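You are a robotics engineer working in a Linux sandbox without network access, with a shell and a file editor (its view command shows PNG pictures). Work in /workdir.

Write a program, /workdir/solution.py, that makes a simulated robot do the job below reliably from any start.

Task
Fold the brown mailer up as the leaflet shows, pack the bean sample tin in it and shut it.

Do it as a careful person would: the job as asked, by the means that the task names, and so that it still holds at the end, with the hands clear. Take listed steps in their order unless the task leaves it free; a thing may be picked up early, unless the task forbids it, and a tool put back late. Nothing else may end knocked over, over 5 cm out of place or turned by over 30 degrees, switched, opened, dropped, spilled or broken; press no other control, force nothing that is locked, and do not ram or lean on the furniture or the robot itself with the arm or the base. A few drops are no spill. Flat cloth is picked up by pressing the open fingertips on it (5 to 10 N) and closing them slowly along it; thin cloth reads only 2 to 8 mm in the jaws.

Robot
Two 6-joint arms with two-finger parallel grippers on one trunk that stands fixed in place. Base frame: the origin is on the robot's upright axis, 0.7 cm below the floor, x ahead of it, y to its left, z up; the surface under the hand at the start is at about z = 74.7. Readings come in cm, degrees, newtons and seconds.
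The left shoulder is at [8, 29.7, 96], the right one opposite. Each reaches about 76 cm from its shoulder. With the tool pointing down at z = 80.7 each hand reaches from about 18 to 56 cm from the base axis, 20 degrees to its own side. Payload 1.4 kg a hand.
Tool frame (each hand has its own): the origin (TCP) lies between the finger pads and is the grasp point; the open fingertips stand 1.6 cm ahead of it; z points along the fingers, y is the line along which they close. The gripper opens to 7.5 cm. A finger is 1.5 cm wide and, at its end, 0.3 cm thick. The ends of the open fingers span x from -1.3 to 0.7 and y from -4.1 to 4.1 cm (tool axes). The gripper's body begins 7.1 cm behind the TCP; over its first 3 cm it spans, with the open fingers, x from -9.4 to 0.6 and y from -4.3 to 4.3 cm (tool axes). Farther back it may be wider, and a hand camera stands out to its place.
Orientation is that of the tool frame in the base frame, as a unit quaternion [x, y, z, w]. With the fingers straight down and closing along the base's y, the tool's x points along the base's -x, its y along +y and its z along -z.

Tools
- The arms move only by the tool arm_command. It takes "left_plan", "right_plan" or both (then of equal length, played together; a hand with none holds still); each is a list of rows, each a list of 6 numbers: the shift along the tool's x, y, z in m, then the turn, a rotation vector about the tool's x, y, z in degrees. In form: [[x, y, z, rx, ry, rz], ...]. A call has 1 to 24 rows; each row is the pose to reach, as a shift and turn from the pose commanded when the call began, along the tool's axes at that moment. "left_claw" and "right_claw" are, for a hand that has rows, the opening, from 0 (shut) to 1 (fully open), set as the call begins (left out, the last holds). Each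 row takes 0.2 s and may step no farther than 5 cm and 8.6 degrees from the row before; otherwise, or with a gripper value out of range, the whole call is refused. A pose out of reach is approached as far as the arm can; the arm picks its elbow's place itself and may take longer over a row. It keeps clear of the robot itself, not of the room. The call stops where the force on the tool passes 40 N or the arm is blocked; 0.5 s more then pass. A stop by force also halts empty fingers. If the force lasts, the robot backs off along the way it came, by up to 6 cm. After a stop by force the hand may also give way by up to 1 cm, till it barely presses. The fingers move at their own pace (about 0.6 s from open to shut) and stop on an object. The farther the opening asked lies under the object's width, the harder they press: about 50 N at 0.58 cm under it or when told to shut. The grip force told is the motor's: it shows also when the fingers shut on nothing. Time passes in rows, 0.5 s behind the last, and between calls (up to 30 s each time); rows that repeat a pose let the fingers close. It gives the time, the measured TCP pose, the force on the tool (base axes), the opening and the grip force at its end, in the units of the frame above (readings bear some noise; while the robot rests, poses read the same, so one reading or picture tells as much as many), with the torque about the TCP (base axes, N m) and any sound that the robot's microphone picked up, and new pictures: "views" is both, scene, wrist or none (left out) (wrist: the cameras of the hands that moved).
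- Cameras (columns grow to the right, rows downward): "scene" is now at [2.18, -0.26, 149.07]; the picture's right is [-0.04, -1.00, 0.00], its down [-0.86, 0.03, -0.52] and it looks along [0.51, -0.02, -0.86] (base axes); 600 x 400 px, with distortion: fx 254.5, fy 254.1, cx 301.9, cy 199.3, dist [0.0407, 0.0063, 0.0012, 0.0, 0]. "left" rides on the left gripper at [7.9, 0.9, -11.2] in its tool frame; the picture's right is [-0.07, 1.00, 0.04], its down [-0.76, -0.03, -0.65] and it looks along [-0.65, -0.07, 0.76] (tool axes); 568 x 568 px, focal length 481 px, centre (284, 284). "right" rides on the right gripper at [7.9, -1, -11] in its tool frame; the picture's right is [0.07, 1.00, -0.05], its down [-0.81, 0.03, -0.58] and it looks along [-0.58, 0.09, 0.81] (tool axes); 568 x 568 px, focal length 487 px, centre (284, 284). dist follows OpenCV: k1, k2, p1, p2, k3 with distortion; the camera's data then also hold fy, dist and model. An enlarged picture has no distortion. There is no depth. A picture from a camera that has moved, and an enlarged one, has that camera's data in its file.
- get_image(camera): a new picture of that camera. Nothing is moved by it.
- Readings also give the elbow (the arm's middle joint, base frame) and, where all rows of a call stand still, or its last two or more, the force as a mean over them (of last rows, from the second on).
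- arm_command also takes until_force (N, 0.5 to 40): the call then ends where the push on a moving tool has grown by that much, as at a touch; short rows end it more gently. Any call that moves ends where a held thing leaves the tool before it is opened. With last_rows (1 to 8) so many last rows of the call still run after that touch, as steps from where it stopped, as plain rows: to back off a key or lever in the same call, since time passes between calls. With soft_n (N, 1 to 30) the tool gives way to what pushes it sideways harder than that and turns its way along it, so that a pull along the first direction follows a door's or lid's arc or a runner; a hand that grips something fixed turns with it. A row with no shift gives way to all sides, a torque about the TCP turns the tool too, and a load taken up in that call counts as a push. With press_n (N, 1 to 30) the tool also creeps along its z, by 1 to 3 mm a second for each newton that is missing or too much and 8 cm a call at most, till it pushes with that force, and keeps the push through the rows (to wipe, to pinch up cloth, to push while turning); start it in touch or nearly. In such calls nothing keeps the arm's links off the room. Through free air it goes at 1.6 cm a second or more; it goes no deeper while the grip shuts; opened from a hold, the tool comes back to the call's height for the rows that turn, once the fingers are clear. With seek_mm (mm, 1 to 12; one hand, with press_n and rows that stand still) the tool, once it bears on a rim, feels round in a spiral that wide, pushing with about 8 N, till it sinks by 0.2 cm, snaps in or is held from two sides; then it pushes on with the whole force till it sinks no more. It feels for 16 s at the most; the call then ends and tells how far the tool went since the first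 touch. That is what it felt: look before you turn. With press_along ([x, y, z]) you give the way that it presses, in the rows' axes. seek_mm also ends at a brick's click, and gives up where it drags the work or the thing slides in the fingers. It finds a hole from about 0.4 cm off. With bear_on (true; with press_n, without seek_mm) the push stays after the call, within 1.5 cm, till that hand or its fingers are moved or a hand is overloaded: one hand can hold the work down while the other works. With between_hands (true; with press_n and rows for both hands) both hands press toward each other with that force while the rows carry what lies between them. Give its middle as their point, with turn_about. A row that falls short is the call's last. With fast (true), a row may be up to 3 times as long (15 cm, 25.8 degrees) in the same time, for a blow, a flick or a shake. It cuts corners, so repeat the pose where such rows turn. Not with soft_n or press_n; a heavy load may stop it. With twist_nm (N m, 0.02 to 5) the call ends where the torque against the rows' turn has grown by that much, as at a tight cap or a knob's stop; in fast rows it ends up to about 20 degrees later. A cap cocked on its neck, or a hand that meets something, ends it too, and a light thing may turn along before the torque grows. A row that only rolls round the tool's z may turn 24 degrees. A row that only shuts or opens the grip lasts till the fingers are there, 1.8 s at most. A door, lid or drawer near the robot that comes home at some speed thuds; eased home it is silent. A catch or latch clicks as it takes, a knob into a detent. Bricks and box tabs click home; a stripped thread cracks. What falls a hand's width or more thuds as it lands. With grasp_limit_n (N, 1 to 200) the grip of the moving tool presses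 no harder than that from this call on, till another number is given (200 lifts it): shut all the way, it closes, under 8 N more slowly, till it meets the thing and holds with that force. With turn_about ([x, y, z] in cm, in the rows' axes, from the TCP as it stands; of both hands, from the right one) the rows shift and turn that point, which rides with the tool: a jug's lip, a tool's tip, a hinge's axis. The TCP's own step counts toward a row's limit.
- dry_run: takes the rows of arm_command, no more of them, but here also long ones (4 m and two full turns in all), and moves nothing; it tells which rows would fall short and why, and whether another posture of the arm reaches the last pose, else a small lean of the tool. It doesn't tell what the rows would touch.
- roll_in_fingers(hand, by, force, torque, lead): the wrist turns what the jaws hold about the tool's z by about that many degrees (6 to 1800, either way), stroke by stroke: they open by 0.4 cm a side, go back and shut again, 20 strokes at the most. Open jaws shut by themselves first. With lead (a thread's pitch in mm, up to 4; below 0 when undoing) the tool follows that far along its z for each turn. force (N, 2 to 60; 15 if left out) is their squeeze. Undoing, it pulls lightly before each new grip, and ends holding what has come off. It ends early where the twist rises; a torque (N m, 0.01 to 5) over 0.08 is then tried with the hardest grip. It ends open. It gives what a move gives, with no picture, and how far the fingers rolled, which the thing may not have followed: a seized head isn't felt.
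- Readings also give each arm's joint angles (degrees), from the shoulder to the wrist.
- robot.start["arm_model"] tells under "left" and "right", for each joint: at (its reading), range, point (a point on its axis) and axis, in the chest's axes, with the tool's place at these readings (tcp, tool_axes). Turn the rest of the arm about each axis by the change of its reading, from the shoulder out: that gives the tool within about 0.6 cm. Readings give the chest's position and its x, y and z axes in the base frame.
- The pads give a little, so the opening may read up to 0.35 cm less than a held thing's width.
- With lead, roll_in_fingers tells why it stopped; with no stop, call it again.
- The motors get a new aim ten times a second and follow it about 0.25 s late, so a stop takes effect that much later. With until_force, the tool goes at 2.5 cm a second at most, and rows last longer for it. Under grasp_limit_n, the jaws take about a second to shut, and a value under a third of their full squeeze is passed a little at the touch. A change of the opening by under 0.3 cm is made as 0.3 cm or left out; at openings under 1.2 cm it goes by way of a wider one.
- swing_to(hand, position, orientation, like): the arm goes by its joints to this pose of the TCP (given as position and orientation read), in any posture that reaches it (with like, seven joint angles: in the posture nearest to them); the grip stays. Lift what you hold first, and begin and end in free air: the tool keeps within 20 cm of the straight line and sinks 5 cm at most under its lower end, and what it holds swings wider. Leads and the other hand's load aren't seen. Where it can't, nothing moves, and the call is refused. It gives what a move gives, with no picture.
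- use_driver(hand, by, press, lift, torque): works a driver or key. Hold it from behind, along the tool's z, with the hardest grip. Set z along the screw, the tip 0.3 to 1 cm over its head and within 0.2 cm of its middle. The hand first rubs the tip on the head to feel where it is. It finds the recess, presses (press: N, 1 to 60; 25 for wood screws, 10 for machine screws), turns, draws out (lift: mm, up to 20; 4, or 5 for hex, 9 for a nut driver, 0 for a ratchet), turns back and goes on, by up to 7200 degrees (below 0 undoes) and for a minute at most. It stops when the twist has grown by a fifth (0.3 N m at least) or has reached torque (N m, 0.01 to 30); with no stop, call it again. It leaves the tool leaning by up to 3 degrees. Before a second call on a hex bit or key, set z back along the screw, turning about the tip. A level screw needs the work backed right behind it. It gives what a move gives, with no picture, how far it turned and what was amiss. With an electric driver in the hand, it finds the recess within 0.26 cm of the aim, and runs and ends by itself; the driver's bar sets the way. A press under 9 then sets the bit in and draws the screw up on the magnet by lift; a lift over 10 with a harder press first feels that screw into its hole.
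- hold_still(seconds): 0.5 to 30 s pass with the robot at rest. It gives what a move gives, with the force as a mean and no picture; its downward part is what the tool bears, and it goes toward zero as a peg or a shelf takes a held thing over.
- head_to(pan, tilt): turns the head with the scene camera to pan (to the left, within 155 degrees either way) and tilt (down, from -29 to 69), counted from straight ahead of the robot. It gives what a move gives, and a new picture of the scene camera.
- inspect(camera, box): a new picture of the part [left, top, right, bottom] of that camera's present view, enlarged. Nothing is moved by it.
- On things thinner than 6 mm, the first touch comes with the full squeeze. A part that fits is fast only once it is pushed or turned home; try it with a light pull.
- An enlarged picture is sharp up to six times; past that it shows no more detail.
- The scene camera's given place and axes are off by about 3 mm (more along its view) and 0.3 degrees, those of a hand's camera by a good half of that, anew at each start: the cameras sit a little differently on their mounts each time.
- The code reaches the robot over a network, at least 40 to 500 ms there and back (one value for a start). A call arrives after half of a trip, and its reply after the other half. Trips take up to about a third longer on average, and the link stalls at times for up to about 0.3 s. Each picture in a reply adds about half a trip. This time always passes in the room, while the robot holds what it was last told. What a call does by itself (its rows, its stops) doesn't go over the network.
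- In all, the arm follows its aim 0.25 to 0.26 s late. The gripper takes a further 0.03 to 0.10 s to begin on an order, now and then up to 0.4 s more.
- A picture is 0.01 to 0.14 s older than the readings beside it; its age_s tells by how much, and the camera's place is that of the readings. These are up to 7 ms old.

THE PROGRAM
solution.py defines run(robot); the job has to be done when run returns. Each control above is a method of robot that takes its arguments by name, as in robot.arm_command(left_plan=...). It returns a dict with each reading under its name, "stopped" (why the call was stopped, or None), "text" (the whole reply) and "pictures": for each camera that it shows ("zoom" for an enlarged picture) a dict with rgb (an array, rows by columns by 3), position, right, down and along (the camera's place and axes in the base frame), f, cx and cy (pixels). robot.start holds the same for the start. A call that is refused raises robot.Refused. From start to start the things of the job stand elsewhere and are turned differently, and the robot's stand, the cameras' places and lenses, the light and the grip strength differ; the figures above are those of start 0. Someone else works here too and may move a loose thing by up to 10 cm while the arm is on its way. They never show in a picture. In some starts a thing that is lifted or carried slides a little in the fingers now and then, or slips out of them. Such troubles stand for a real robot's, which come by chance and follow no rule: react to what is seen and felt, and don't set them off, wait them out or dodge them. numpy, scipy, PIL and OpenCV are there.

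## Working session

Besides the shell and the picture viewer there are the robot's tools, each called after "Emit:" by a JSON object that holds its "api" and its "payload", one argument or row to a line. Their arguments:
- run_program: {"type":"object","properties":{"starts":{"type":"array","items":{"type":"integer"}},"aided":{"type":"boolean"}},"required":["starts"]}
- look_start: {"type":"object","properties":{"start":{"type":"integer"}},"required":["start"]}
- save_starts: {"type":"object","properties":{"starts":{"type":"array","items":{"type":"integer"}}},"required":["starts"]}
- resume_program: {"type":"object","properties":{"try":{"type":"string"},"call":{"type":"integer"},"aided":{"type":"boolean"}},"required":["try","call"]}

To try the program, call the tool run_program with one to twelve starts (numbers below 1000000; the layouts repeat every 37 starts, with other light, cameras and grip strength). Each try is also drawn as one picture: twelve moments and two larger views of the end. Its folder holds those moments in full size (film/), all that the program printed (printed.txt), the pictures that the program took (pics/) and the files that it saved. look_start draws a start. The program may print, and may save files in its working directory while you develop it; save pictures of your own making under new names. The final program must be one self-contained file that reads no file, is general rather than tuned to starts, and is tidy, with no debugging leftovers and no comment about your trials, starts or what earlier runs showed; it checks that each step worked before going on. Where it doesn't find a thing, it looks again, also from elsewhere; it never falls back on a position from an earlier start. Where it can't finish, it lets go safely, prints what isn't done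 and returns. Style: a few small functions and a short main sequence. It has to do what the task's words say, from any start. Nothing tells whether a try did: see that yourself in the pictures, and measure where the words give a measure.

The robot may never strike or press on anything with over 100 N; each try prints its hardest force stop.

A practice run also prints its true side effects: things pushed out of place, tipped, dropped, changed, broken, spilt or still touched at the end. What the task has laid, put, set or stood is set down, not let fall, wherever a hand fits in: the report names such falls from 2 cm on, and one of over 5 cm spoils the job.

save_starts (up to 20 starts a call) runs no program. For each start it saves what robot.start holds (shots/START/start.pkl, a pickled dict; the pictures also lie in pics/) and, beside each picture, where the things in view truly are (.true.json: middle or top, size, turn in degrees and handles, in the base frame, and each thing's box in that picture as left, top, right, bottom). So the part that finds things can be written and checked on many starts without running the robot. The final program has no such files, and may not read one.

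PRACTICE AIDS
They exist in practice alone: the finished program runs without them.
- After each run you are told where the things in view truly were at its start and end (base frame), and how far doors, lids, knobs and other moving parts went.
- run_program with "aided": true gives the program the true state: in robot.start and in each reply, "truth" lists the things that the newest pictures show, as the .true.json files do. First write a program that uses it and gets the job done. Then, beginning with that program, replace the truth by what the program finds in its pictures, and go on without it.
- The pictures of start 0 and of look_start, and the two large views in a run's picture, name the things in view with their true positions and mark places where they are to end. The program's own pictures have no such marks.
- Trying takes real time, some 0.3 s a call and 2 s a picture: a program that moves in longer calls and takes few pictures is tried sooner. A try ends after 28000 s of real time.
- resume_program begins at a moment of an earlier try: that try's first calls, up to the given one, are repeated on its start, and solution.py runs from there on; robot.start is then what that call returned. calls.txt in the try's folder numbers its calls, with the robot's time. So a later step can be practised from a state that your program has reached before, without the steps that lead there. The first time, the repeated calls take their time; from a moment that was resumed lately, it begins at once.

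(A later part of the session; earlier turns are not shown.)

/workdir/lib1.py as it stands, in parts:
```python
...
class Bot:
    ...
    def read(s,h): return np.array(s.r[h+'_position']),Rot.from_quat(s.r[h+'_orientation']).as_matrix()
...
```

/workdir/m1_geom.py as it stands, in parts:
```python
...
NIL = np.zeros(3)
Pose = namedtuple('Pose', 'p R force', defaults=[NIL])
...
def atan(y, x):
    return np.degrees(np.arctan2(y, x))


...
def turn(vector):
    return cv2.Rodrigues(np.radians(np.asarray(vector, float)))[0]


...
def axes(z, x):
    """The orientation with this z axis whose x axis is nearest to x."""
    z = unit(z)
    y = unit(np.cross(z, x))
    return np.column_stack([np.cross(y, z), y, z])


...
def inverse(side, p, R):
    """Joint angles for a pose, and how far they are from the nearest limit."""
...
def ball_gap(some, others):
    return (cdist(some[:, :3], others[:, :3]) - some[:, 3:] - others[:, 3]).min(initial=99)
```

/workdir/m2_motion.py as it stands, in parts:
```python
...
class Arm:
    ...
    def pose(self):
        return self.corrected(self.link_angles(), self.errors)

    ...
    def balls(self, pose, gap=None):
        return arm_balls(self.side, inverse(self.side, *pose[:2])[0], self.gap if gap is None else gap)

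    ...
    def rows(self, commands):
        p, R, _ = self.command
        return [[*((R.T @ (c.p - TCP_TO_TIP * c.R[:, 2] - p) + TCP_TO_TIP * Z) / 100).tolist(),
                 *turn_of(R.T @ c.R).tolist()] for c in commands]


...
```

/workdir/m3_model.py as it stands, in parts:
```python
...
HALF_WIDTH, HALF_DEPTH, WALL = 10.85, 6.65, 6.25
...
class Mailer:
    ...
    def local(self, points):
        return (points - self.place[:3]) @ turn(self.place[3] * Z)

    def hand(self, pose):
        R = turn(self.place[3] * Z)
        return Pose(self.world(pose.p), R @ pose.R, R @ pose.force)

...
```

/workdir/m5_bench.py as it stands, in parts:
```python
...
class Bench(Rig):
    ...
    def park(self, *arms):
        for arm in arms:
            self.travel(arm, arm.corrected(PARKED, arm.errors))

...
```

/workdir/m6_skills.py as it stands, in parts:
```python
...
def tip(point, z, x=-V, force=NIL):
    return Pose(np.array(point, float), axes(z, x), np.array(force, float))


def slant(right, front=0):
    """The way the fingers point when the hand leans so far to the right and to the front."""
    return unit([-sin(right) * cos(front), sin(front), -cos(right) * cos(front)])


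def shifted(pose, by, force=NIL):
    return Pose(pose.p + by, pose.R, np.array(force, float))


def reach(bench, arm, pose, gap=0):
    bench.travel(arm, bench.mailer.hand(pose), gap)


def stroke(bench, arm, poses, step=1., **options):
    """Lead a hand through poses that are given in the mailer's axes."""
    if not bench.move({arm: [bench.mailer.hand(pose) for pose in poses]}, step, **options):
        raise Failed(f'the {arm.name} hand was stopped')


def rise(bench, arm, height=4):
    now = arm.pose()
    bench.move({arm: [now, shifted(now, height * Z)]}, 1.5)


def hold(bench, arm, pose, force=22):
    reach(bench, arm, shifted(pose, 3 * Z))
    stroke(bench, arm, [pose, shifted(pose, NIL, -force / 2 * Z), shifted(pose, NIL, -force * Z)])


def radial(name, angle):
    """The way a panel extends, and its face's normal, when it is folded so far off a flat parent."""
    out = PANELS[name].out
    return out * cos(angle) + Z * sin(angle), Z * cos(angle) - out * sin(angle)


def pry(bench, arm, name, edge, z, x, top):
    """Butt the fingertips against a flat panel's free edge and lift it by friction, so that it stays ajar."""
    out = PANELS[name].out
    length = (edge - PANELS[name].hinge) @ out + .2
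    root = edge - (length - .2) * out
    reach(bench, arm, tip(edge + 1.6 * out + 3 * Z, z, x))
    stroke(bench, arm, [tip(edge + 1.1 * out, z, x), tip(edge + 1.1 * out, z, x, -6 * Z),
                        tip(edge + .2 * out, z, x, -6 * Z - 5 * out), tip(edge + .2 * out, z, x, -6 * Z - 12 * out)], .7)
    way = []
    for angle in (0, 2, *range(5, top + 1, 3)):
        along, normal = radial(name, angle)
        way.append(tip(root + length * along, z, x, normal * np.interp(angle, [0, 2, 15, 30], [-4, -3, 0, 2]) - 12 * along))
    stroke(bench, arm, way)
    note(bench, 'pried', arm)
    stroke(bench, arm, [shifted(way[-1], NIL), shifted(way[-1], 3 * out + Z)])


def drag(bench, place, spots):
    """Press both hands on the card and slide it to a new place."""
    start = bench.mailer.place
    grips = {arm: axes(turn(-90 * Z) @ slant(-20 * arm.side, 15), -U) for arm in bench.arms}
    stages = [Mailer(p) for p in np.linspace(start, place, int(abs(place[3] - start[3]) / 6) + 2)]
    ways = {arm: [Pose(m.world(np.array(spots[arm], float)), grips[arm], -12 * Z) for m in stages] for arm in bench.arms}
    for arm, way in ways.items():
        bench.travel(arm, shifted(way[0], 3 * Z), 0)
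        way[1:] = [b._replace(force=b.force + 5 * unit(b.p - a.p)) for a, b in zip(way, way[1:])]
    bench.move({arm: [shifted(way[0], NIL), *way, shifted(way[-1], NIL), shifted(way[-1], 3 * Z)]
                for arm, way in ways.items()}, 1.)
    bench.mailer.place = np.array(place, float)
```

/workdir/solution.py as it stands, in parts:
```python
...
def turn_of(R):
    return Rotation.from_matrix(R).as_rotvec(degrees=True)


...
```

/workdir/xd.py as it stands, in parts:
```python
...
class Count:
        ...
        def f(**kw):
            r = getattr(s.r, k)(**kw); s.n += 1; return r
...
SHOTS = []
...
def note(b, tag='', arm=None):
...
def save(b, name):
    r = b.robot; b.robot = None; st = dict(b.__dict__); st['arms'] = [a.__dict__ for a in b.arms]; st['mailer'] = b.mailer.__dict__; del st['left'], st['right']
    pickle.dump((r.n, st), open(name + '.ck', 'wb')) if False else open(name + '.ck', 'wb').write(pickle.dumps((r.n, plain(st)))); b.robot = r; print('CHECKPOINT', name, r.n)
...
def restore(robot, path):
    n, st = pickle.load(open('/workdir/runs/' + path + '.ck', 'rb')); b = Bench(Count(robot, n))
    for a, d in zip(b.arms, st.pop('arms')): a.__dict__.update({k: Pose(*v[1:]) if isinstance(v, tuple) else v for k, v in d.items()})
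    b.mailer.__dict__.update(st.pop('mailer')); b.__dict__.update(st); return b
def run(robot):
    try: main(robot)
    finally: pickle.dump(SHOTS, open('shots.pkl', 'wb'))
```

View /workdir/runs/013_start3/film.png

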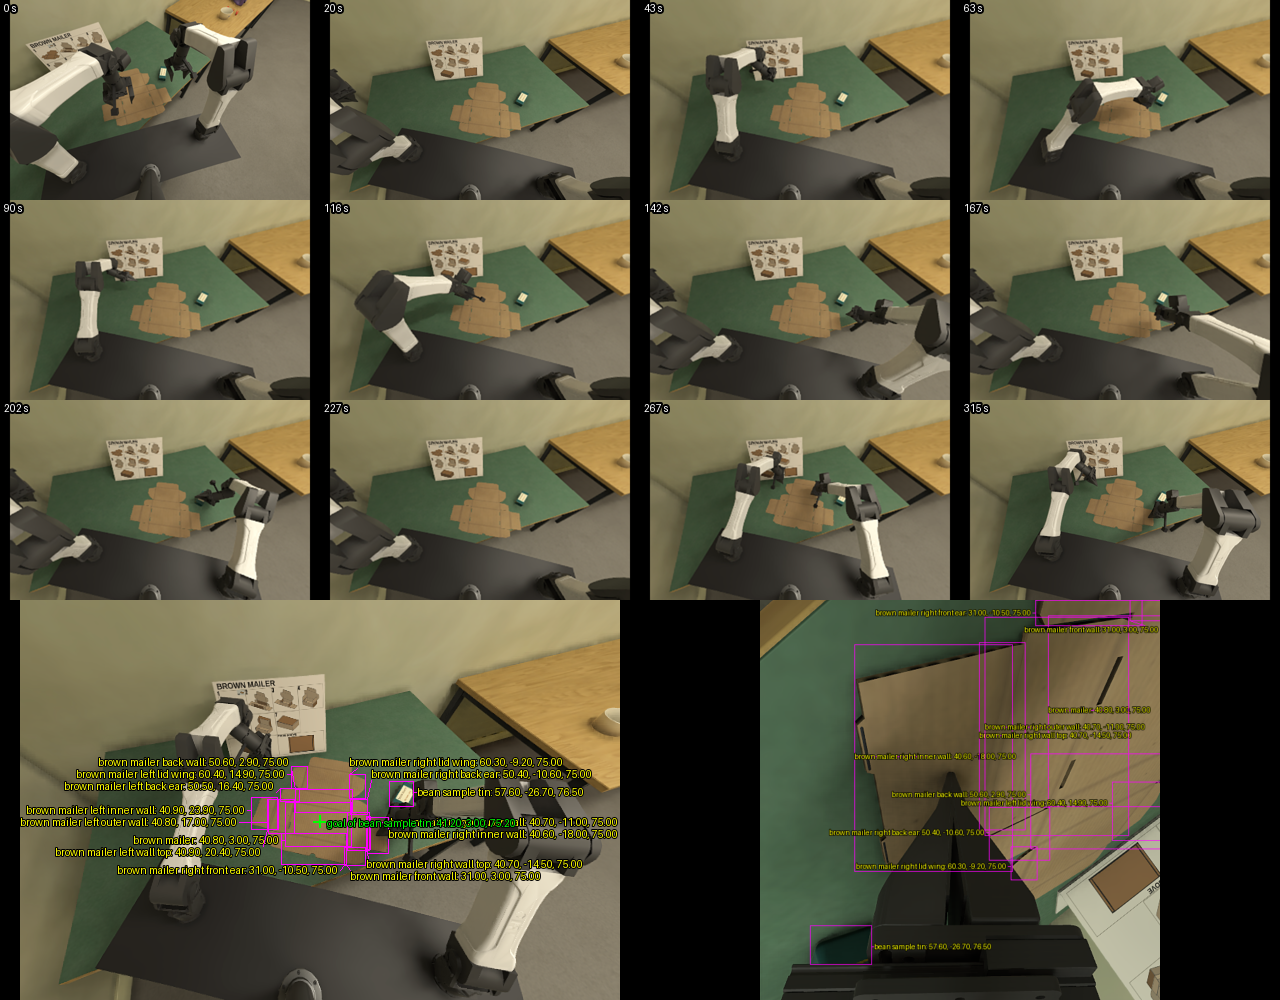

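```bash
cd /workdir && sed -n '6,10p;94,103p' runs/013_start3/calls.txt; cat > x4.py <<'E'
def main(robot):
    b=restore(robot,'013_start3/dragged');L,R=b.arms
    for k,(tilt,lean,gap,F,step) in enumerate(((0,0,0,12,1),(20,15,0,12,1),(20,15,0,5,1),(20,15,0,25,1),(20,15,0,12,.3),(0,0,7.5,12,1),(0,20,7.5,12,1),(0,20,0,12,1),(40,20,0,12,1),(20,15,0,12,3))):
        d=(-1)**k*-U;p=tip((0,0,.2),slant(tilt,lean))
        reach(b,R,shifted(p,3*Z),gap);stroke(b,R,[p,shifted(p,NIL,-F*Z)]);p0=R.pose().p
        stroke(b,R,[shifted(p,d,-F*Z+.3*F*d),shifted(p,6*d,-F*Z+.3*F*d)],step);print(tilt,lean,gap,F,step,R.pose().p-p0,b.reply['right_ft_force'],end=' ')
        rise(b,R);note(b)
E
./mk x4.py
```

```text
6 20.2 s head_to
7 20.9 s inspect
8 21.3 s inspect
9 27.7 s arm_command
10 29.4 s arm_command
94 216.5 s get_image
95 222.9 s arm_command
96 226.9 s arm_command
97 232.5 s arm_command
98 234.7 s arm_command
99 240.3 s arm_command
100 241.8 s arm_command
101 246.6 s arm_command
102 246.9 s inspect
103 251.0 s arm_command
```

Emit:
{"api": "resume_program", "payload": {
  "try": "013_start3",
  "call": 102,
  "aided": true
}}

```text
start 3: the program crashed; ended at 247 s after 0 calls; force stops 0; side effects: none; picture: runs/014_start3/film.png
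truly, at the start (base frame, cm): brown mailer middle [37.5, -1.5, 75.0], turned -86.0 degrees; bean sample tin middle [57.6, -26.7, 76.5], turned -24.0 degrees; brown mailer inside top [37.9, -1.5, 75.1], turned -86.0 degrees; brown mailer right inner wall middle [38.9, -22.4, 75.0], turned to 0.0 degrees (shut 90.0, open 0.0); brown mailer right wall top middle [38.6, -18.9, 75.0], turned to 0.0 degrees (shut 90.0, open 0.0); brown mailer right outer wall middle [38.4, -15.5, 75.0], turned to 0.0 degrees (shut 90.0, open 0.0); brown mailer right front ear middle [28.7, -15.6, 75.0], turned to -0.0 degrees (shut 90.0, open 0.0); brown mailer left front ear middle [26.9, 11.3, 75.0], turned to -0.0 degrees (shut 90.0, open 0.0); brown mailer front wall middle [27.7, -2.2, 75.0], turned to 0.0 degrees (shut 90.0, open 0.0); brown mailer right back ear middle [48.0, -14.3, 75.0], turned to 0.0 degrees (shut 90.0, open 0.0); brown mailer left outer wall middle [36.5, 12.5, 75.0], turned to 0.0 degrees (shut 90.0, open 0.0); brown mailer left wall top middle [36.3, 15.9, 75.0], turned to 0.0 degrees (shut 90.0, open 0.0); brown mailer left inner wall middle [36.1, 19.4, 75.0], turned to 0.0 degrees (shut 90.0, open 0.0); brown mailer left back ear middle [46.2, 12.6, 75.0], turned to 0.0 degrees (shut 90.0, open 0.0); brown mailer back wall middle [47.3, -0.8, 75.0], turned to -0.0 degrees (shut 90.0, open 0.0); brown mailer right lid wing middle [57.8, -12.2, 75.0], turned to 0.0 degrees (shut 90.0, open 0.0)
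truly, at the end (base frame, cm): brown mailer middle [40.7, 3.0, 75.0], turned -90.0 degrees; bean sample tin middle [57.6, -26.7, 76.5], turned -24.0 degrees; brown mailer inside top [41.1, 3.0, 75.2], turned -90.0 degrees; brown mailer left back ear middle [50.4, 16.5, 75.0], turned to 0.0 degrees (shut 90.0, open 0.0); brown mailer right outer wall middle [40.8, -11.0, 75.0], turned to -0.0 degrees (shut 90.0, open 0.0); brown mailer right wall top middle [40.8, -14.5, 75.0], turned to 0.2 degrees (shut 90.0, open 0.0); brown mailer right front ear middle [31.1, -10.5, 75.0], turned to 0.0 degrees (shut 90.0, open 0.0); brown mailer left outer wall middle [40.7, 17.0, 75.0], turned to 0.0 degrees (shut 90.0, open 0.0); brown mailer right inner wall middle [40.8, -17.9, 75.0], turned to 0.0 degrees (shut 90.0, open 0.0); brown mailer left wall top middle [40.7, 20.5, 75.0], turned to -0.0 degrees (shut 90.0, open 0.0); brown mailer left lid wing middle [60.3, 15.1, 75.0], turned to 0.0 degrees (shut 90.0, open 0.0); brown mailer right back ear middle [50.4, -10.4, 75.0], turned to 0.0 degrees (shut 90.0, open 0.0); brown mailer back wall middle [50.6, 3.0, 75.0], turned to -0.0 degrees (shut 90.0, open 0.0); brown mailer left inner wall middle [40.7, 23.9, 75.0], turned to -0.0 degrees (shut 90.0, open 0.0); brown mailer front wall middle [31.0, 3.0, 75.0], turned to 0.0 degrees (shut 90.0, open 0.0); brown mailer lid middle [60.2, 3.1, 75.0], turned to -0.0 degrees (shut 90.0, open 0.0)
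truly, parts that move: brown mailer right inner wall turns from 90 (shut) to 0 (open) degrees: 0 at the start, 0 to 0 on the way, 0 at the end; brown mailer right wall top turns from 90 (shut) to 0 (open) degrees: 0 at the start, 0 to 0.2 on the way, 0.2 at the end; brown mailer right outer wall turns from 90 (shut) to 0 (open) degrees: 0 at the start, 0 to 0 on the way, -0 at the end; brown mailer right front ear turns from 90 (shut) to 0 (open) degrees: -0 at the start, -0 to -0 on the way, 0 at the end; brown mailer left front ear turns from 90 (shut) to 0 (open) degrees: -0 at the start, -0 to -0 on the way, -0 at the end; brown mailer front wall turns from 90 (shut) to 0 (open) degrees: 0 at the start, 0 to 0 on the way, 0 at the end; brown mailer right back ear turns from 90 (shut) to 0 (open) degrees: 0 at the start, 0 to 0 on the way, 0 at the end; brown mailer left outer wall turns from 90 (shut) to 0 (open) degrees: 0 at the start, 0 to 0 on the way, 0 at the end
Traceback (most recent call last):
  File "solution.py", line 819, in run
    try: main(robot)
         ~~~~^^^^^^^
  File "solution.py", line 825, in main
    reach(b,R,shifted(p,3*Z),gap);stroke(b,R,[p,shifted(p,NIL,-F*Z)]);p0=R.pose().p
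    ~~~~~^^^^^^^^^^^^^^^^^^^^^^^^
  File "solution.py", line 705, in reach
    bench.travel(arm, bench.mailer.hand(pose), gap)
    ~~~~~~~~~~~~^^^^^^^^^^^^^^^^^^^^^^^^^^^^^^^^^^^
  File "solution.py", line 610, in travel
    if not self.move({arm: self.route(arm, goal)}, step=4.4, **options):
           ~~~~~~~~~^^^^^^^^^^^^^^^^^^^^^^^^^^^^^^^^^^^^^^^^^^^^^^^^^^^
  File "solution.py", line 248, in move
    return all(self.send({arm: commands[arm][k:k + 24] for arm in ways}, options) for k in range(1, total, 24))
  File "solution.py", line 248, in <genexpr>
    return all(self.send({arm: commands[arm][k:k + 24] for arm in ways}, options) for k in range(1, total, 24))
               ~~~~~~~~~^^^^^^^^^^^^^^^^^^^^^^^^^^^^^^^^^^^^^^^^^^^^^^^^^^^^^^^^^
  File "solution.py", line 252, in send
    reply = self.take(self.robot.arm_command(**plans, **options))
                      ^^^^^^^^^^^^^^^^^^^^^^
AttributeError: 'NoneType' object has no attribute 'arm_command'
```

```bash
cd /workdir && python3 - <<'E'
s=open('xd.py').read()
s=s.replace("b.mailer.__dict__.update(st.pop('mailer'));","b.mailer.__dict__.update(st.pop('mailer')); del st['robot'];")
s=s[:s.index("def run(robot)")]+'''def run(robot):
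    try: main(robot)
    except Exception as e:
        import traceback; print('EXC', repr(e), [(f.name, f.lineno) for f in traceback.extract_tb(e.__traceback__)][1:])
    pickle.dump(SHOTS, open('shots.pkl', 'wb')); robot.head_to(pan=-120, tilt=0)
'''
open('xd.py','w').write(s)
E
sed -i "s/;L,R=b.arms$/;L,R=b.arms;b.park(L)/" x4.py; ./mk x4.py
```

```text
(no output)
```

Emit:
{"api": "resume_program", "payload": {
  "try": "013_start3",
  "call": 102,
  "aided": true
}}

```text
start 3: the program ran to its end; ended at 363 s after 57 calls; force stops 0; side effects: none; picture: runs/015_start3/film.png
truly, at the start (base frame, cm): brown mailer middle [37.5, -1.5, 75.0], turned -86.0 degrees; bean sample tin middle [57.6, -26.7, 76.5], turned -24.0 degrees; brown mailer inside top [37.9, -1.5, 75.1], turned -86.0 degrees; brown mailer right inner wall middle [38.9, -22.4, 75.0], turned to 0.0 degrees (shut 90.0, open 0.0); brown mailer right wall top middle [38.6, -18.9, 75.0], turned to 0.0 degrees (shut 90.0, open 0.0); brown mailer right outer wall middle [38.4, -15.5, 75.0], turned to 0.0 degrees (shut 90.0, open 0.0); brown mailer right front ear middle [28.7, -15.6, 75.0], turned to -0.0 degrees (shut 90.0, open 0.0); brown mailer left front ear middle [26.9, 11.3, 75.0], turned to -0.0 degrees (shut 90.0, open 0.0); brown mailer front wall middle [27.7, -2.2, 75.0], turned to 0.0 degrees (shut 90.0, open 0.0); brown mailer right back ear middle [48.0, -14.3, 75.0], turned to 0.0 degrees (shut 90.0, open 0.0); brown mailer left outer wall middle [36.5, 12.5, 75.0], turned to 0.0 degrees (shut 90.0, open 0.0); brown mailer left wall top middle [36.3, 15.9, 75.0], turned to 0.0 degrees (shut 90.0, open 0.0); brown mailer left inner wall middle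 [36.1, 19.4, 75.0], turned to 0.0 degrees (shut 90.0, open 0.0); brown mailer left back ear middle [46.2, 12.6, 75.0], turned to 0.0 degrees (shut 90.0, open 0.0); brown mailer back wall middle [47.3, -0.8, 75.0], turned to -0.0 degrees (shut 90.0, open 0.0); brown mailer right lid wing middle [57.8, -12.2, 75.0], turned to 0.0 degrees (shut 90.0, open 0.0)
truly, at the end (base frame, cm): brown mailer middle [40.8, -0.7, 75.0], turned -87.0 degrees; bean sample tin middle [57.6, -26.7, 76.5], turned -24.0 degrees; brown mailer inside top [41.2, -0.7, 75.1], turned -87.0 degrees; brown mailer front wall middle [31.0, -1.2, 75.0], turned to 0.0 degrees (shut 90.0, open 0.0); brown mailer back wall middle [50.6, -0.1, 75.0], turned to 0.0 degrees (shut 90.0, open 0.0); brown mailer right outer wall middle [41.6, -14.7, 75.0], turned to 0.0 degrees (shut 90.0, open 0.0); brown mailer right front ear middle [31.9, -14.7, 75.0], turned to 0.0 degrees (shut 90.0, open 0.0); brown mailer left outer wall middle [40.0, 13.3, 75.0], turned to 0.0 degrees (shut 90.0, open 0.0); brown mailer right wall top middle [41.8, -18.1, 75.0], turned to 0.1 degrees (shut 90.0, open 0.0); brown mailer right back ear middle [51.2, -13.6, 75.0], turned to 0.0 degrees (shut 90.0, open 0.0); brown mailer left front ear middle [30.4, 12.2, 75.0], turned to 0.0 degrees (shut 90.0, open 0.0); brown mailer left back ear middle [49.7, 13.3, 75.0], turned to 0.0 degrees (shut 90.0, open 0.0); brown mailer left wall top middle [39.8, 16.8, 75.0], turned to 0.0 degrees (shut 90.0, open 0.0); brown mailer right inner wall middle [42.0, -21.6, 75.0], turned to 0.0 degrees (shut 90.0, open 0.0); brown mailer lid middle [60.2, 0.4, 75.0], turned to -0.0 degrees (shut 90.0, open 0.0); brown mailer left inner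 wall middle [39.6, 20.2, 75.0], turned to -0.0 degrees (shut 90.0, open 0.0)
truly, parts that move: brown mailer right inner wall turns from 90 (shut) to 0 (open) degrees: 0 at the start, 0 to 0 on the way, 0 at the end; brown mailer right wall top turns from 90 (shut) to 0 (open) degrees: 0 at the start, 0 to 0.2 on the way, 0.1 at the end; brown mailer right outer wall turns from 90 (shut) to 0 (open) degrees: 0 at the start, 0 to 0.1 on the way, 0 at the end; brown mailer right front ear turns from 90 (shut) to 0 (open) degrees: -0 at the start, -0 to -0 on the way, 0 at the end; brown mailer left front ear turns from 90 (shut) to 0 (open) degrees: -0 at the start, -0 to -0 on the way, 0 at the end; brown mailer front wall turns from 90 (shut) to 0 (open) degrees: 0 at the start, 0 to 0 on the way, 0 at the end; brown mailer right back ear turns from 90 (shut) to 0 (open) degrees: 0 at the start, 0 to 0 on the way, 0 at the end; brown mailer left outer wall turns from 90 (shut) to 0 (open) degrees: 0 at the start, 0 to 0.1 on the way, 0 at the end
0 0 0 12 1 [ 0.2  3.7 -0.1] [1.8, -5.8, 15.3] 110  MOVED [-0.3  2.7  0.  -0.8] tilt 0 
20 15 0 12 1 [-0.5 -5.7  0.1] [2.2, 5.5, 10.3] 116  MOVED [-0.4 -4.8  0.   2.1] tilt 0 
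20 15 0 5 1 [ 0.5  5.2 -0. ] [-4.7, -7.8, 8.6] 121  MOVED [ 0.4  4.4  0.  -2.3] tilt 0 
20 15 0 25 1 [-0.4 -6.4  0.1] [2.8, 11.5, 18.6] 126  MOVED [-0.5 -5.7  0.   1.8] tilt 0 
20 15 0 12 0.3 [ 0.1  3.7 -0.1] [-3.4, -11.7, 20.7] 131  MOVED [ 0.1  3.5  0.  -0.8] tilt 0 
0 0 7.5 12 1 [ 0.2 -5.9  0.1] [4.6, 7.5, 9.0] 137  MOVED [ 0.  -4.1  0.   1.1] tilt 0 
0 20 7.5 12 1 [0.2 4.7 0.1] [-2.6, -8.8, 9.7] 142  MOVED [ 0.1  4.1  0.  -1.6] tilt 0 
0 20 0 12 1 [-0.4 -5.5  0.1] [3.3, 8.4, 9.6] 148  MOVED [-0.3 -4.4  0.   1.9] tilt 0 
40 20 0 12 1 [ 0.9  5.5 -0. ] [-2.2, -8.1, 15.8] 153  MOVED [ 1.   5.6  0.  -0.6] tilt 0 
20 15 0 12 3 [-0.1 -5.6  0. ] [2.8, 6.9, 8.8] 158  MOVED [-0.1 -4.9  0.   2.2] tilt 0
```

```bash
cd /workdir && python3 - <<'E'
s=open('m6_skills.py').read()
a=s.index("    way = []\n    for angle in (0, 2");b=s.index("def drag")
s=s[:a]+'''
    def lifted(angle):
        along, normal = radial(name, angle)
        return tip(root + length * along, z, x, Z * np.interp(angle, [0, 2, 12], [-4, -2.5, 0])
                   - out * np.interp(angle, [15, 40], [push, .5 * push]))
    angles = [0, 2, *range(4, top, 2)]
    for _ in range(4):
        stroke(bench, arm, [lifted(angle) for angle in angles])
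        now = bench.mailer.local(arm.pose().p) - root
        print('   pry', now, atan(now[2], now @ out).round())
        if atan(now[2], now @ out) > top - 5:
            break
        angles = angles[-1] + np.array([3, 6])
    note(bench, 'pried', arm)
    stroke(bench, arm, [tip(root + now, z, x), tip(root + now + 3 * out, z, x)])


'''+s[b:]
s=s.replace("z, x, top):","z, x, top, push=12):").replace("-6 * Z - 12 * out","-6 * Z - push * out")
open('m6_skills.py','w').write(s)
s=open('xd.py').read()
s=s.replace("; robot.head_to(pan=-120, tilt=0)","")
open('xd.py','w').write(s)
E
cat > x3.py <<'E'
def lid_way(s, angles):
    way=[]
    for a in angles:
        along,n=radial('back',a)
        way.append(tip(HALF_DEPTH*V+np.interp(a,[0,70,110],[13,13,12])*along-np.interp(a,[0,60,120,160],[-.3,.7,.7,.2])*n+s*U*np.interp(a,[0,30,80],[13.8,13.2,10.5]),slant(s*np.interp(a,[90,160],[40,35]),np.interp(a,[30,90],[30,0]))))
    return way
def main(robot):
    b=restore(robot,'013_start3/dragged');L,R=b.arms
    hold(b,R,tip((6,17,.3),slant(25,30)))
    pry(b,L,'left wing',np.array([-15.05,20,0]),slant(-15,20),-V,36,10);note(b,'released',L)
    rise(b,R);hold(b,R,tip((5,0,.3),slant(35,15)),12)
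    w=lid_way(-1,range(0,86,5))
    reach(b,L,shifted(w[0],-3*U+2*Z));stroke(b,L,[shifted(w[0],-2.5*U),w[0]]);note(b,'under',L)
    stroke(b,L,w[:5]);note(b,'20',L);stroke(b,L,w[5:],1.5);note(b,'85',L)
    stroke(b,L,w[:5:-1]+[shifted(w[6],-5*U)],2);note(b,'released',L)
    rise(b,R);hold(b,R,tip((20,0,.3),slant(30,10)),12)
    w=lid_way(-1,range(30,161,5));stroke(b,L,w,1.5);note(b,'160',L)
    stroke(b,L,w[:6:-1]+[shifted(w[7],-8*U)],2);note(b,'released',L)
    rise(b,R);b.park(R)
    save(b,'back')
    hold(b,L,tip((-6,2,.3),slant(-40,10)))
    pry(b,R,'front',np.array([4.,-12.9,0]),slant(20,12),U,36);note(b,'released',R)
E
./mk x3.py
```

```text
(no output)
```

Emit:
{"api": "resume_program", "payload": {
  "try": "013_start3",
  "call": 102,
  "aided": true
}}

```text
start 3: the program ran to its end; ended at 354 s after 41 calls; force stops 0; side effects: roast box is still touched; picture: runs/016_start3/film.png
truly, at the start (base frame, cm): brown mailer middle [37.5, -1.5, 75.0], turned -86.0 degrees; bean sample tin middle [57.6, -26.7, 76.5], turned -24.0 degrees; brown mailer inside top [37.9, -1.5, 75.1], turned -86.0 degrees; brown mailer right inner wall middle [38.9, -22.4, 75.0], turned to 0.0 degrees (shut 90.0, open 0.0); brown mailer right wall top middle [38.6, -18.9, 75.0], turned to 0.0 degrees (shut 90.0, open 0.0); brown mailer right outer wall middle [38.4, -15.5, 75.0], turned to 0.0 degrees (shut 90.0, open 0.0); brown mailer right front ear middle [28.7, -15.6, 75.0], turned to -0.0 degrees (shut 90.0, open 0.0); brown mailer left front ear middle [26.9, 11.3, 75.0], turned to -0.0 degrees (shut 90.0, open 0.0); brown mailer front wall middle [27.7, -2.2, 75.0], turned to 0.0 degrees (shut 90.0, open 0.0); brown mailer right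 back ear middle [48.0, -14.3, 75.0], turned to 0.0 degrees (shut 90.0, open 0.0); brown mailer left outer wall middle [36.5, 12.5, 75.0], turned to 0.0 degrees (shut 90.0, open 0.0); brown mailer left wall top middle [36.3, 15.9, 75.0], turned to 0.0 degrees (shut 90.0, open 0.0); brown mailer left inner wall middle [36.1, 19.4, 75.0], turned to 0.0 degrees (shut 90.0, open 0.0); brown mailer left back ear middle [46.2, 12.6, 75.0], turned to 0.0 degrees (shut 90.0, open 0.0); brown mailer back wall middle [47.3, -0.8, 75.0], turned to -0.0 degrees (shut 90.0, open 0.0); brown mailer right lid wing middle [57.8, -12.2, 75.0], turned to 0.0 degrees (shut 90.0, open 0.0)
truly, at the end (base frame, cm): brown mailer middle [41.1, 3.0, 75.0], turned -90.0 degrees; bean sample tin middle [57.6, -26.7, 76.5], turned -24.0 degrees; brown mailer inside top [41.5, 3.0, 75.1], turned -90.0 degrees; brown mailer left outer wall middle [41.0, 17.0, 75.0], turned to 0.0 degrees (shut 90.0, open 0.0); brown mailer front wall middle [31.3, 2.9, 75.0], turned to 0.0 degrees (shut 90.0, open 0.0); brown mailer left wall top middle [41.0, 20.5, 75.0], turned to -0.0 degrees (shut 90.0, open 0.0); brown mailer left back ear middle [50.7, 16.5, 75.0], turned to 0.0 degrees (shut 90.0, open 0.0); brown mailer back wall middle [50.9, 3.1, 75.0], turned to 0.0 degrees (shut 90.0, open 0.0); brown mailer right front ear middle [31.5, -10.6, 75.0], turned to 0.1 degrees (shut 90.0, open 0.0); brown mailer left front ear middle [31.3, 16.4, 75.0], turned to 0.0 degrees (shut 90.0, open 0.0); brown mailer left inner wall middle [40.9, 23.9, 75.0], turned to -0.0 degrees (shut 90.0, open 0.0); brown mailer left lid wing middle [60.6, 15.2, 75.0], turned to 0.0 degrees (shut 90.0, open 0.0); brown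 mailer lid middle [60.5, 3.1, 75.0], turned to -0.0 degrees (shut 90.0, open 0.0); brown mailer right back ear middle [50.9, -10.4, 75.0], turned to 0.1 degrees (shut 90.0, open 0.0); brown mailer right lid wing middle [60.8, -8.9, 75.0], turned to 0.1 degrees (shut 90.0, open 0.0); brown mailer tuck flap middle [69.8, 3.2, 75.0], turned to 0.0 degrees (shut 90.0, open 0.0)
truly, parts that move: brown mailer right inner wall turns from 90 (shut) to 0 (open) degrees: 0 at the start, 0 to 0 on the way, 0 at the end; brown mailer right wall top turns from 90 (shut) to 0 (open) degrees: 0 at the start, 0 to 0.2 on the way, -0 at the end; brown mailer right outer wall turns from 90 (shut) to 0 (open) degrees: 0 at the start, 0 to 0.1 on the way, 0.1 at the end; brown mailer right front ear turns from 90 (shut) to 0 (open) degrees: -0 at the start, -0 to 0.1 on the way, 0.1 at the end; brown mailer left front ear turns from 90 (shut) to 0 (open) degrees: -0 at the start, -0 to -0 on the way, 0 at the end; brown mailer front wall turns from 90 (shut) to 0 (open) degrees: 0 at the start, 0 to 0 on the way, 0 at the end; brown mailer right back ear turns from 90 (shut) to 0 (open) degrees: 0 at the start, 0 to 0.1 on the way, 0.1 at the end; brown mailer left outer wall turns from 90 (shut) to 0 (open) degrees: 0 at the start, 0 to 0 on the way, 0 at the end
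   pry [ 1.1 -0.8  3.8] 106.0
108 pried l tip [-8.6 19.2  3.8] err [ 5.7 -0.8  0.7] m13 
110 released l tip [-11.4  19.1   3.6] err [ 0.2 -0.1 -0.2] m13 
116 under l tip [-13.8  19.7   0.5] err [-0.   0.1  0.2] m43 
118 20 l tip [-13.4  18.8   4.1] err [-0.  -0.  -0.3] m46 
120 85 l tip [-10.5   8.6  12.5] err [0.  0.2 0. ] m26 
122 released l tip [-18.3  18.1   6.3] err [-0.1  0.1 -0. ] m47 
128 160 l tip [-10.5  -4.6   4.1] err [ 0.  -0.1 -0.2] m52 
131 released l tip [-19.6  12.9  11.4] err [-0.3  0.1 -0.1] m24 
CHECKPOINT back 134
   pry [-0.8 -0.6  5.8] 84.0
141 pried r tip [ 3.2 -7.3  5.8] err [-0.8  4.7  2.2] m48 MOVED [ 0.3 -0.1  0.   1. ] tilt 0 
143 released r tip [  3.2 -10.    5.9] err [0.  0.2 0.1] m54
```

```bash
cd /workdir && cat > x4.py <<'E'
def main(robot):
    b=restore(robot,'013_start3/dragged');L,R=b.arms
    hold(b,L,tip((-5,3,.3),slant(-40,0)),28)
    out=-V;edge=np.array([3.,-12.9,0])
    for tilt,lean,gap,push,down in ((12,20,0,12,6),(12,0,0,12,6),(0,0,0,12,6),(0,20,0,12,6),(-10,0,0,12,6),(0,0,0,8,6),(0,0,0,16,6),(10,0,7.5,12,6),(20,0,7.5,12,6),(10,20,7.5,12,6),(0,-15,0,12,6),(0,0,0,12,12)):
        Rr=turn(tilt*U)@turn(lean*V)@axes(-Z,U);off=Rr[:,1]*np.sign(Rr[1,1])*(3.75 if gap else -.25)
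        P=lambda p,F=NIL:Pose(p+off,Rr,np.array(F,float));at=lambda:np.round(b.mailer.local(R.pose().p+R.pose().R@(Rr.T@off))-edge,2)[1:].tolist()
        reach(b,R,P(edge+1.6*out+3*Z),gap)
        stroke(b,R,[P(edge+out),P(edge+out,-down*Z)],.7);o=[at()]
        stroke(b,R,[P(edge,-down*Z-5*out),P(edge,-down*Z-push*out)],.7);o+=[at()]
        stroke(b,R,[P(edge,-2*Z-push*out)],.7);o+=[at()]
        stroke(b,R,[P(edge+.2*Z,-push*out),P(edge+.5*Z,-push*out)],.7);o+=[at()]
        print((tilt,lean,gap,push,down),*o,end=' ');b.tf['front']=0;note(b)
        stroke(b,R,[P(edge+Z),P(edge+2*out+2*Z)])
E
./mk x4.py
```

```text
(no output)
```

Emit:
{"api": "resume_program", "payload": {
  "try": "013_start3",
  "call": 102,
  "aided": true
}}

```text
start 3: the program ran to its end; ended at 300 s after 28 calls; force stops 0; side effects: roast box is still touched; picture: runs/017_start3/film.png
truly, at the start (base frame, cm): brown mailer middle [37.5, -1.5, 75.0], turned -86.0 degrees; bean sample tin middle [57.6, -26.7, 76.5], turned -24.0 degrees; brown mailer inside top [37.9, -1.5, 75.1], turned -86.0 degrees; brown mailer right inner wall middle [38.9, -22.4, 75.0], turned to 0.0 degrees (shut 90.0, open 0.0); brown mailer right wall top middle [38.6, -18.9, 75.0], turned to 0.0 degrees (shut 90.0, open 0.0); brown mailer right outer wall middle [38.4, -15.5, 75.0], turned to 0.0 degrees (shut 90.0, open 0.0); brown mailer right front ear middle [28.7, -15.6, 75.0], turned to -0.0 degrees (shut 90.0, open 0.0); brown mailer left front ear middle [26.9, 11.3, 75.0], turned to -0.0 degrees (shut 90.0, open 0.0); brown mailer front wall middle [27.7, -2.2, 75.0], turned to 0.0 degrees (shut 90.0, open 0.0); brown mailer right back ear middle [48.0, -14.3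, 75.0], turned to 0.0 degrees (shut 90.0, open 0.0); brown mailer left outer wall middle [36.5, 12.5, 75.0], turned to 0.0 degrees (shut 90.0, open 0.0); brown mailer left wall top middle [36.3, 15.9, 75.0], turned to 0.0 degrees (shut 90.0, open 0.0); brown mailer left inner wall middle [36.1, 19.4, 75.0], turned to 0.0 degrees (shut 90.0, open 0.0); brown mailer left back ear middle [46.2, 12.6, 75.0], turned to 0.0 degrees (shut 90.0, open 0.0); brown mailer back wall middle [47.3, -0.8, 75.0], turned to -0.0 degrees (shut 90.0, open 0.0); brown mailer right lid wing middle [57.8, -12.2, 75.0], turned to 0.0 degrees (shut 90.0, open 0.0)
truly, at the end (base frame, cm): brown mailer middle [43.1, 3.3, 75.0], turned -82.0 degrees; bean sample tin middle [57.6, -26.7, 76.5], turned -24.0 degrees; brown mailer inside top [43.5, 3.3, 75.1], turned -82.0 degrees; brown mailer front wall middle [33.4, 1.9, 75.1], turned to 1.3 degrees (shut 90.0, open 0.0); brown mailer left outer wall middle [41.1, 17.1, 75.0], turned to 0.1 degrees (shut 90.0, open 0.0); brown mailer back wall middle [52.8, 4.7, 75.0], turned to 0.0 degrees (shut 90.0, open 0.0); brown mailer left back ear middle [50.7, 18.0, 75.0], turned to 0.1 degrees (shut 90.0, open 0.0); brown mailer left wall top middle [40.6, 20.6, 75.0], turned to -0.0 degrees (shut 90.0, open 0.0); brown mailer right front ear middle [35.4, -11.5, 75.1], turned to 0.0 degrees (shut 90.0, open 0.0); brown mailer left front ear middle [31.6, 15.2, 75.1], turned to 0.0 degrees (shut 90.0, open 0.0); brown mailer left inner wall middle [40.1, 24.0, 75.0], turned to -0.0 degrees (shut 90.0, open 0.0); brown mailer right outer wall middle [45.1, -10.6, 75.0], turned to 0.2 degrees (shut 90.0, open 0.0); brown mailer left lid wing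 middle [60.8, 18.0, 75.0], turned to 0.0 degrees (shut 90.0, open 0.0); brown mailer lid middle [62.3, 6.0, 75.0], turned to -0.0 degrees (shut 90.0, open 0.0); brown mailer right inner wall middle [46.1, -17.4, 75.0], turned to 0.1 degrees (shut 90.0, open 0.0); brown mailer right back ear middle [54.6, -8.7, 75.0], turned to 0.1 degrees (shut 90.0, open 0.0)
truly, parts that move: brown mailer right inner wall turns from 90 (shut) to 0 (open) degrees: 0 at the start, 0 to 0.1 on the way, 0.1 at the end; brown mailer right wall top turns from 90 (shut) to 0 (open) degrees: 0 at the start, 0 to 0.2 on the way, 0.2 at the end; brown mailer right outer wall turns from 90 (shut) to 0 (open) degrees: 0 at the start, 0 to 0.2 on the way, 0.2 at the end; brown mailer right front ear turns from 90 (shut) to 0 (open) degrees: -0 at the start, -0 to -0 on the way, 0 at the end; brown mailer left front ear turns from 90 (shut) to 0 (open) degrees: -0 at the start, -0 to -0 on the way, 0 at the end; brown mailer front wall turns from 90 (shut) to 0 (open) degrees: 0 at the start, 0 to 5.1 on the way, 1.3 at the end; brown mailer right back ear turns from 90 (shut) to 0 (open) degrees: 0 at the start, 0 to 0.1 on the way, 0.1 at the end; brown mailer left outer wall turns from 90 (shut) to 0 (open) degrees: 0 at the start, 0 to 0.1 on the way, 0.1 at the end
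(12, 20, 0, 12, 6) [-1.54, -0.1] [0.11, -0.05] [0.13, -0.03] [5.76, 3.59] 110  MOVED [0.5 0.1 0.  1.6] tilt 0 
(12, 0, 0, 12, 6) [-1.53, -0.3] [0.2, -0.22] [0.22, -0.12] [5.23, 3.1] 117  MOVED [0.4 0.  0.  1.4] tilt 0 
(0, 0, 0, 12, 6) [-1.66, -0.28] [0.52, -0.2] [0.86, -0.17] [0.96, 0.36] 124  MOVED [0.8 0.1 0.  2.6] tilt 0 front=5 
  >> stops so far: 1
  >> stopped in row 4 (right hand): the arm was blocked; the commanded pose is now the measured one
EXC Failed('the right hand was stopped') [('main', 842), ('stroke', 711)]
```

```bash
cd /workdir && sed -n 842p solution.py; cat > x4.py <<'E'
def main(robot):
    b=restore(robot,'013_start3/dragged');L,R=b.arms
    b.park(R);hold(b,L,tip((2,5,.3),slant(-25,0),-U),28)
    out=-V;edge=np.array([2.5,-12.9,0])
    for tilt,lean,gap,push,down in ((0,0,0,10,5),(0,20,0,10,5),(-10,0,0,10,5),(-18,0,0,10,5),(-10,20,0,10,5),(0,0,0,7,5),(-10,0,0,7,3),(5,0,7.5,10,5),(15,0,7.5,10,5),(5,20,7.5,10,5),(0,-15,0,10,5),(6,0,0,10,5)):
      try:
        Rr=turn(tilt*U)@turn(lean*V)@axes(-Z,U);off=Rr[:,1]*np.sign(Rr[1,1])*(3.75 if gap else -.25)
        P=lambda p,F=NIL:Pose(p+off,Rr,np.array(F,float));at=lambda:np.round(b.mailer.local(R.pose().p-R.pose().R@(Rr.T@off))-edge,2)[1:].tolist()
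        reach(b,R,P(edge+1.6*out+3*Z),gap)
        stroke(b,R,[P(edge+out),P(edge+out,-down*Z)],.7);o=[at()]
        stroke(b,R,[P(edge,-down*Z-5*out),P(edge,-down*Z-push*out)],.7);o+=[at(),turn_of(R.pose().R@R.goal.R.T).round()]
        stroke(b,R,[P(edge,-1*Z-push*out)],.7);o+=[at()]
        stroke(b,R,[P(edge+.2*Z,-push*out),P(edge+.5*Z,-push*out),P(edge+.8*Z,-push*out)],.7);o+=[at()]
        print((tilt,lean,gap,push,down),*o,end=' ');b.tf['front']=0;note(b)
      except Failed: pass
      stroke(b,R,[P(edge+Z),P(edge+2*out+2*Z)])
E
./mk x4.py
```

```text
        stroke(b,R,[P(edge+.2*Z,-push*out),P(edge+.5*Z,-push*out)],.7);o+=[at()]
```

Emit:
{"api": "resume_program", "payload": {
  "try": "013_start3",
  "call": 102,
  "aided": true
}}

```text
start 3: the program ran to its end; ended at 278 s after 8 calls; force stops 0; side effects: roast box is still touched; picture: runs/018_start3/film.png
truly, at the start (base frame, cm): brown mailer middle [37.5, -1.5, 75.0], turned -86.0 degrees; bean sample tin middle [57.6, -26.7, 76.5], turned -24.0 degrees; brown mailer inside top [37.9, -1.5, 75.1], turned -86.0 degrees; brown mailer right inner wall middle [38.9, -22.4, 75.0], turned to 0.0 degrees (shut 90.0, open 0.0); brown mailer right wall top middle [38.6, -18.9, 75.0], turned to 0.0 degrees (shut 90.0, open 0.0); brown mailer right outer wall middle [38.4, -15.5, 75.0], turned to 0.0 degrees (shut 90.0, open 0.0); brown mailer right front ear middle [28.7, -15.6, 75.0], turned to -0.0 degrees (shut 90.0, open 0.0); brown mailer left front ear middle [26.9, 11.3, 75.0], turned to -0.0 degrees (shut 90.0, open 0.0); brown mailer front wall middle [27.7, -2.2, 75.0], turned to 0.0 degrees (shut 90.0, open 0.0); brown mailer right back ear middle [48.0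, -14.3, 75.0], turned to 0.0 degrees (shut 90.0, open 0.0); brown mailer left outer wall middle [36.5, 12.5, 75.0], turned to 0.0 degrees (shut 90.0, open 0.0); brown mailer left wall top middle [36.3, 15.9, 75.0], turned to 0.0 degrees (shut 90.0, open 0.0); brown mailer left inner wall middle [36.1, 19.4, 75.0], turned to 0.0 degrees (shut 90.0, open 0.0); brown mailer left back ear middle [46.2, 12.6, 75.0], turned to 0.0 degrees (shut 90.0, open 0.0); brown mailer back wall middle [47.3, -0.8, 75.0], turned to -0.0 degrees (shut 90.0, open 0.0); brown mailer right lid wing middle [57.8, -12.2, 75.0], turned to 0.0 degrees (shut 90.0, open 0.0)
truly, at the end (base frame, cm): brown mailer middle [40.7, 3.0, 75.0], turned -90.0 degrees; bean sample tin middle [57.6, -26.7, 76.5], turned -24.0 degrees; brown mailer inside top [41.1, 3.0, 75.1], turned -90.0 degrees; brown mailer back wall middle [50.6, 3.0, 75.0], turned to 0.0 degrees (shut 90.0, open 0.0); brown mailer right back ear middle [50.4, -10.4, 75.0], turned to 0.0 degrees (shut 90.0, open 0.0); brown mailer right outer wall middle [40.8, -11.0, 75.0], turned to 0.0 degrees (shut 90.0, open 0.0); brown mailer lid middle [60.2, 3.1, 75.0], turned to -0.0 degrees (shut 90.0, open 0.0); brown mailer front wall middle [31.0, 3.0, 75.0], turned to 0.0 degrees (shut 90.0, open 0.0); brown mailer left back ear middle [50.4, 16.5, 75.0], turned to 0.0 degrees (shut 90.0, open 0.0); brown mailer left outer wall middle [40.7, 17.0, 75.0], turned to 0.0 degrees (shut 90.0, open 0.0); brown mailer right front ear middle [31.1, -10.5, 75.0], turned to 0.0 degrees (shut 90.0, open 0.0); brown mailer right wall top middle [40.8, -14.5, 75.0], turned to 0.2 degrees (shut 90.0, open 0.0); brown mailer right lid wing middle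 [60.4, -9.0, 75.0], turned to 0.0 degrees (shut 90.0, open 0.0); brown mailer left wall top middle [40.7, 20.5, 75.0], turned to -0.0 degrees (shut 90.0, open 0.0); brown mailer left lid wing middle [60.3, 15.1, 75.0], turned to 0.0 degrees (shut 90.0, open 0.0); brown mailer right inner wall middle [40.8, -17.9, 75.0], turned to 0.0 degrees (shut 90.0, open 0.0)
truly, parts that move: brown mailer right inner wall turns from 90 (shut) to 0 (open) degrees: 0 at the start, 0 to 0 on the way, 0 at the end; brown mailer right wall top turns from 90 (shut) to 0 (open) degrees: 0 at the start, 0 to 0.2 on the way, 0.2 at the end; brown mailer right outer wall turns from 90 (shut) to 0 (open) degrees: 0 at the start, 0 to 0 on the way, 0 at the end; brown mailer right front ear turns from 90 (shut) to 0 (open) degrees: -0 at the start, -0 to -0 on the way, 0 at the end; brown mailer left front ear turns from 90 (shut) to 0 (open) degrees: -0 at the start, -0 to -0 on the way, 0 at the end; brown mailer front wall turns from 90 (shut) to 0 (open) degrees: 0 at the start, 0 to 0 on the way, 0 at the end; brown mailer right back ear turns from 90 (shut) to 0 (open) degrees: 0 at the start, 0 to 0 on the way, 0 at the end; brown mailer left outer wall turns from 90 (shut) to 0 (open) degrees: 0 at the start, 0 to 0 on the way, 0 at the end
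  >> right hand out of reach, approached as far as the arm can: row 2 (row 2: the arm would meet the other arm; short by 1.1 cm and 2.0 degrees)
  >> right hand out of reach, approached as far as the arm can: row 1 (row 1: the arm would meet the other arm; short by 2.1 cm and 4.0 degrees)
EXC Failed('the right hand was stopped') [('main', 846), ('stroke', 711)]
```

```bash
cd /workdir && cat > x5.py <<'E'
import re
def main(robot):
    b=restore(robot,'013_start3/dragged');L,R=b.arms;rng=np.random.default_rng(0);out=[]
    b.park(R)
    for k in range(6):
        if k<5: reach(b,L,tip((-3,0,6),slant(-[0,30,20,45,10][k],[0,10,-10,20,25][k]),[-V,-V,-U,-U,-V+U][k]),7.5*(k==4))
        else: b.park(L)
        reach(b,R,tip((22,-3,10),slant(10,0)))
        n=0
        while n<(40 if k<5 else 90):
            P=b.mailer.hand(tip(rng.uniform([-3,-14,1],[14,14,10]) if k<5 else rng.uniform([-8,-28,0],[25,-8,14]),slant(rng.uniform(-10,50),rng.uniform(-20,40)),turn(rng.uniform(-60,140)*Z)@-V))
            q,m=inverse(-1,*P[:2]);B=R.balls(P);A=L.balls(L.command)
            x,_,z,r=B.T;g=ball_gap(A,B) if k<5 else (np.hypot(np.maximum(x-15.5,0),np.maximum(z-89.3,0))-r).min()
            if m<5 or not -2<g<5: continue
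            t=robot.dry_run(right_plan=R.rows([P]))['text'];n+=1;out.append((k,g,t,L.command[:2],L.gap,P[:2]))
    pickle.dump(out,open('dry.pkl','wb'))
E
./mk x5.py
```

```text
(no output)
```

Emit:
{"api": "resume_program", "payload": {
  "try": "013_start3",
  "call": 102
}}

```text
start 3: the program ran to its end; ended at 379 s after 308 calls; force stops 0; side effects: none; picture: runs/019_start3/film.png
truly, at the start (base frame, cm): brown mailer middle [37.5, -1.5, 75.0], turned -86.0 degrees; bean sample tin middle [57.6, -26.7, 76.5], turned -24.0 degrees; brown mailer inside top [37.9, -1.5, 75.1], turned -86.0 degrees; brown mailer right inner wall middle [38.9, -22.4, 75.0], turned to 0.0 degrees (shut 90.0, open 0.0); brown mailer right wall top middle [38.6, -18.9, 75.0], turned to 0.0 degrees (shut 90.0, open 0.0); brown mailer right outer wall middle [38.4, -15.5, 75.0], turned to 0.0 degrees (shut 90.0, open 0.0); brown mailer right front ear middle [28.7, -15.6, 75.0], turned to -0.0 degrees (shut 90.0, open 0.0); brown mailer left front ear middle [26.9, 11.3, 75.0], turned to -0.0 degrees (shut 90.0, open 0.0); brown mailer front wall middle [27.7, -2.2, 75.0], turned to 0.0 degrees (shut 90.0, open 0.0); brown mailer right back ear middle [48.0, -14.3, 75.0], turned to 0.0 degrees (shut 90.0, open 0.0); brown mailer left outer wall middle [36.5, 12.5, 75.0], turned to 0.0 degrees (shut 90.0, open 0.0); brown mailer left wall top middle [36.3, 15.9, 75.0], turned to 0.0 degrees (shut 90.0, open 0.0); brown mailer left inner wall middle [36.1, 19.4, 75.0], turned to 0.0 degrees (shut 90.0, open 0.0); brown mailer left back ear middle [46.2, 12.6, 75.0], turned to 0.0 degrees (shut 90.0, open 0.0); brown mailer back wall middle [47.3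, -0.8, 75.0], turned to -0.0 degrees (shut 90.0, open 0.0); brown mailer right lid wing middle [57.8, -12.2, 75.0], turned to 0.0 degrees (shut 90.0, open 0.0)
truly, at the end (base frame, cm): brown mailer middle [40.7, 3.0, 75.0], turned -90.0 degrees; bean sample tin middle [57.6, -26.7, 76.5], turned -24.0 degrees; brown mailer inside top [41.1, 3.0, 75.2], turned -90.0 degrees; brown mailer right inner wall middle [40.8, -17.9, 75.0], turned to 0.0 degrees (shut 90.0, open 0.0); brown mailer right wall top middle [40.8, -14.5, 75.0], turned to 0.2 degrees (shut 90.0, open 0.0); brown mailer right outer wall middle [40.8, -11.0, 75.0], turned to -0.0 degrees (shut 90.0, open 0.0); brown mailer right front ear middle [31.1, -10.5, 75.0], turned to 0.0 degrees (shut 90.0, open 0.0); brown mailer right back ear middle [50.4, -10.4, 75.0], turned to 0.0 degrees (shut 90.0, open 0.0); brown mailer front wall middle [31.0, 3.0, 75.0], turned to 0.0 degrees (shut 90.0, open 0.0); brown mailer right lid wing middle [60.4, -9.0, 75.0], turned to 0.0 degrees (shut 90.0, open 0.0); brown mailer back wall middle [50.6, 3.0, 75.0], turned to -0.0 degrees (shut 90.0, open 0.0); brown mailer lid middle [60.2, 3.1, 75.0], turned to -0.0 degrees (shut 90.0, open 0.0); brown mailer left front ear middle [31.0, 16.5, 75.0], turned to 0.0 degrees (shut 90.0, open 0.0); brown mailer left outer wall middle [40.7, 17.0, 75.0], turned to 0.0 degrees (shut 90.0, open 0.0); brown mailer left back ear middle [50.4, 16.5, 75.0], turned to 0.0 degrees (shut 90.0, open 0.0); brown mailer tuck flap middle [69.5, 3.1, 75.0], turned to 0.0 degrees (shut 90.0, open 0.0)
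truly, parts that move: brown mailer right inner wall turns from 90 (shut) to 0 (open) degrees: 0 at the start, 0 to 0 on the way, 0 at the end; brown mailer right wall top turns from 90 (shut) to 0 (open) degrees: 0 at the start, 0 to 0.2 on the way, 0.2 at the end; brown mailer right outer wall turns from 90 (shut) to 0 (open) degrees: 0 at the start, 0 to 0 on the way, -0 at the end; brown mailer right front ear turns from 90 (shut) to 0 (open) degrees: -0 at the start, -0 to -0 on the way, 0 at the end; brown mailer left front ear turns from 90 (shut) to 0 (open) degrees: -0 at the start, -0 to -0 on the way, 0 at the end; brown mailer front wall turns from 90 (shut) to 0 (open) degrees: 0 at the start, 0 to 0 on the way, 0 at the end; brown mailer right back ear turns from 90 (shut) to 0 (open) degrees: 0 at the start, 0 to 0 on the way, 0 at the end; brown mailer left outer wall turns from 90 (shut) to 0 (open) degrees: 0 at the start, 0 to 0 on the way, 0 at the end
```

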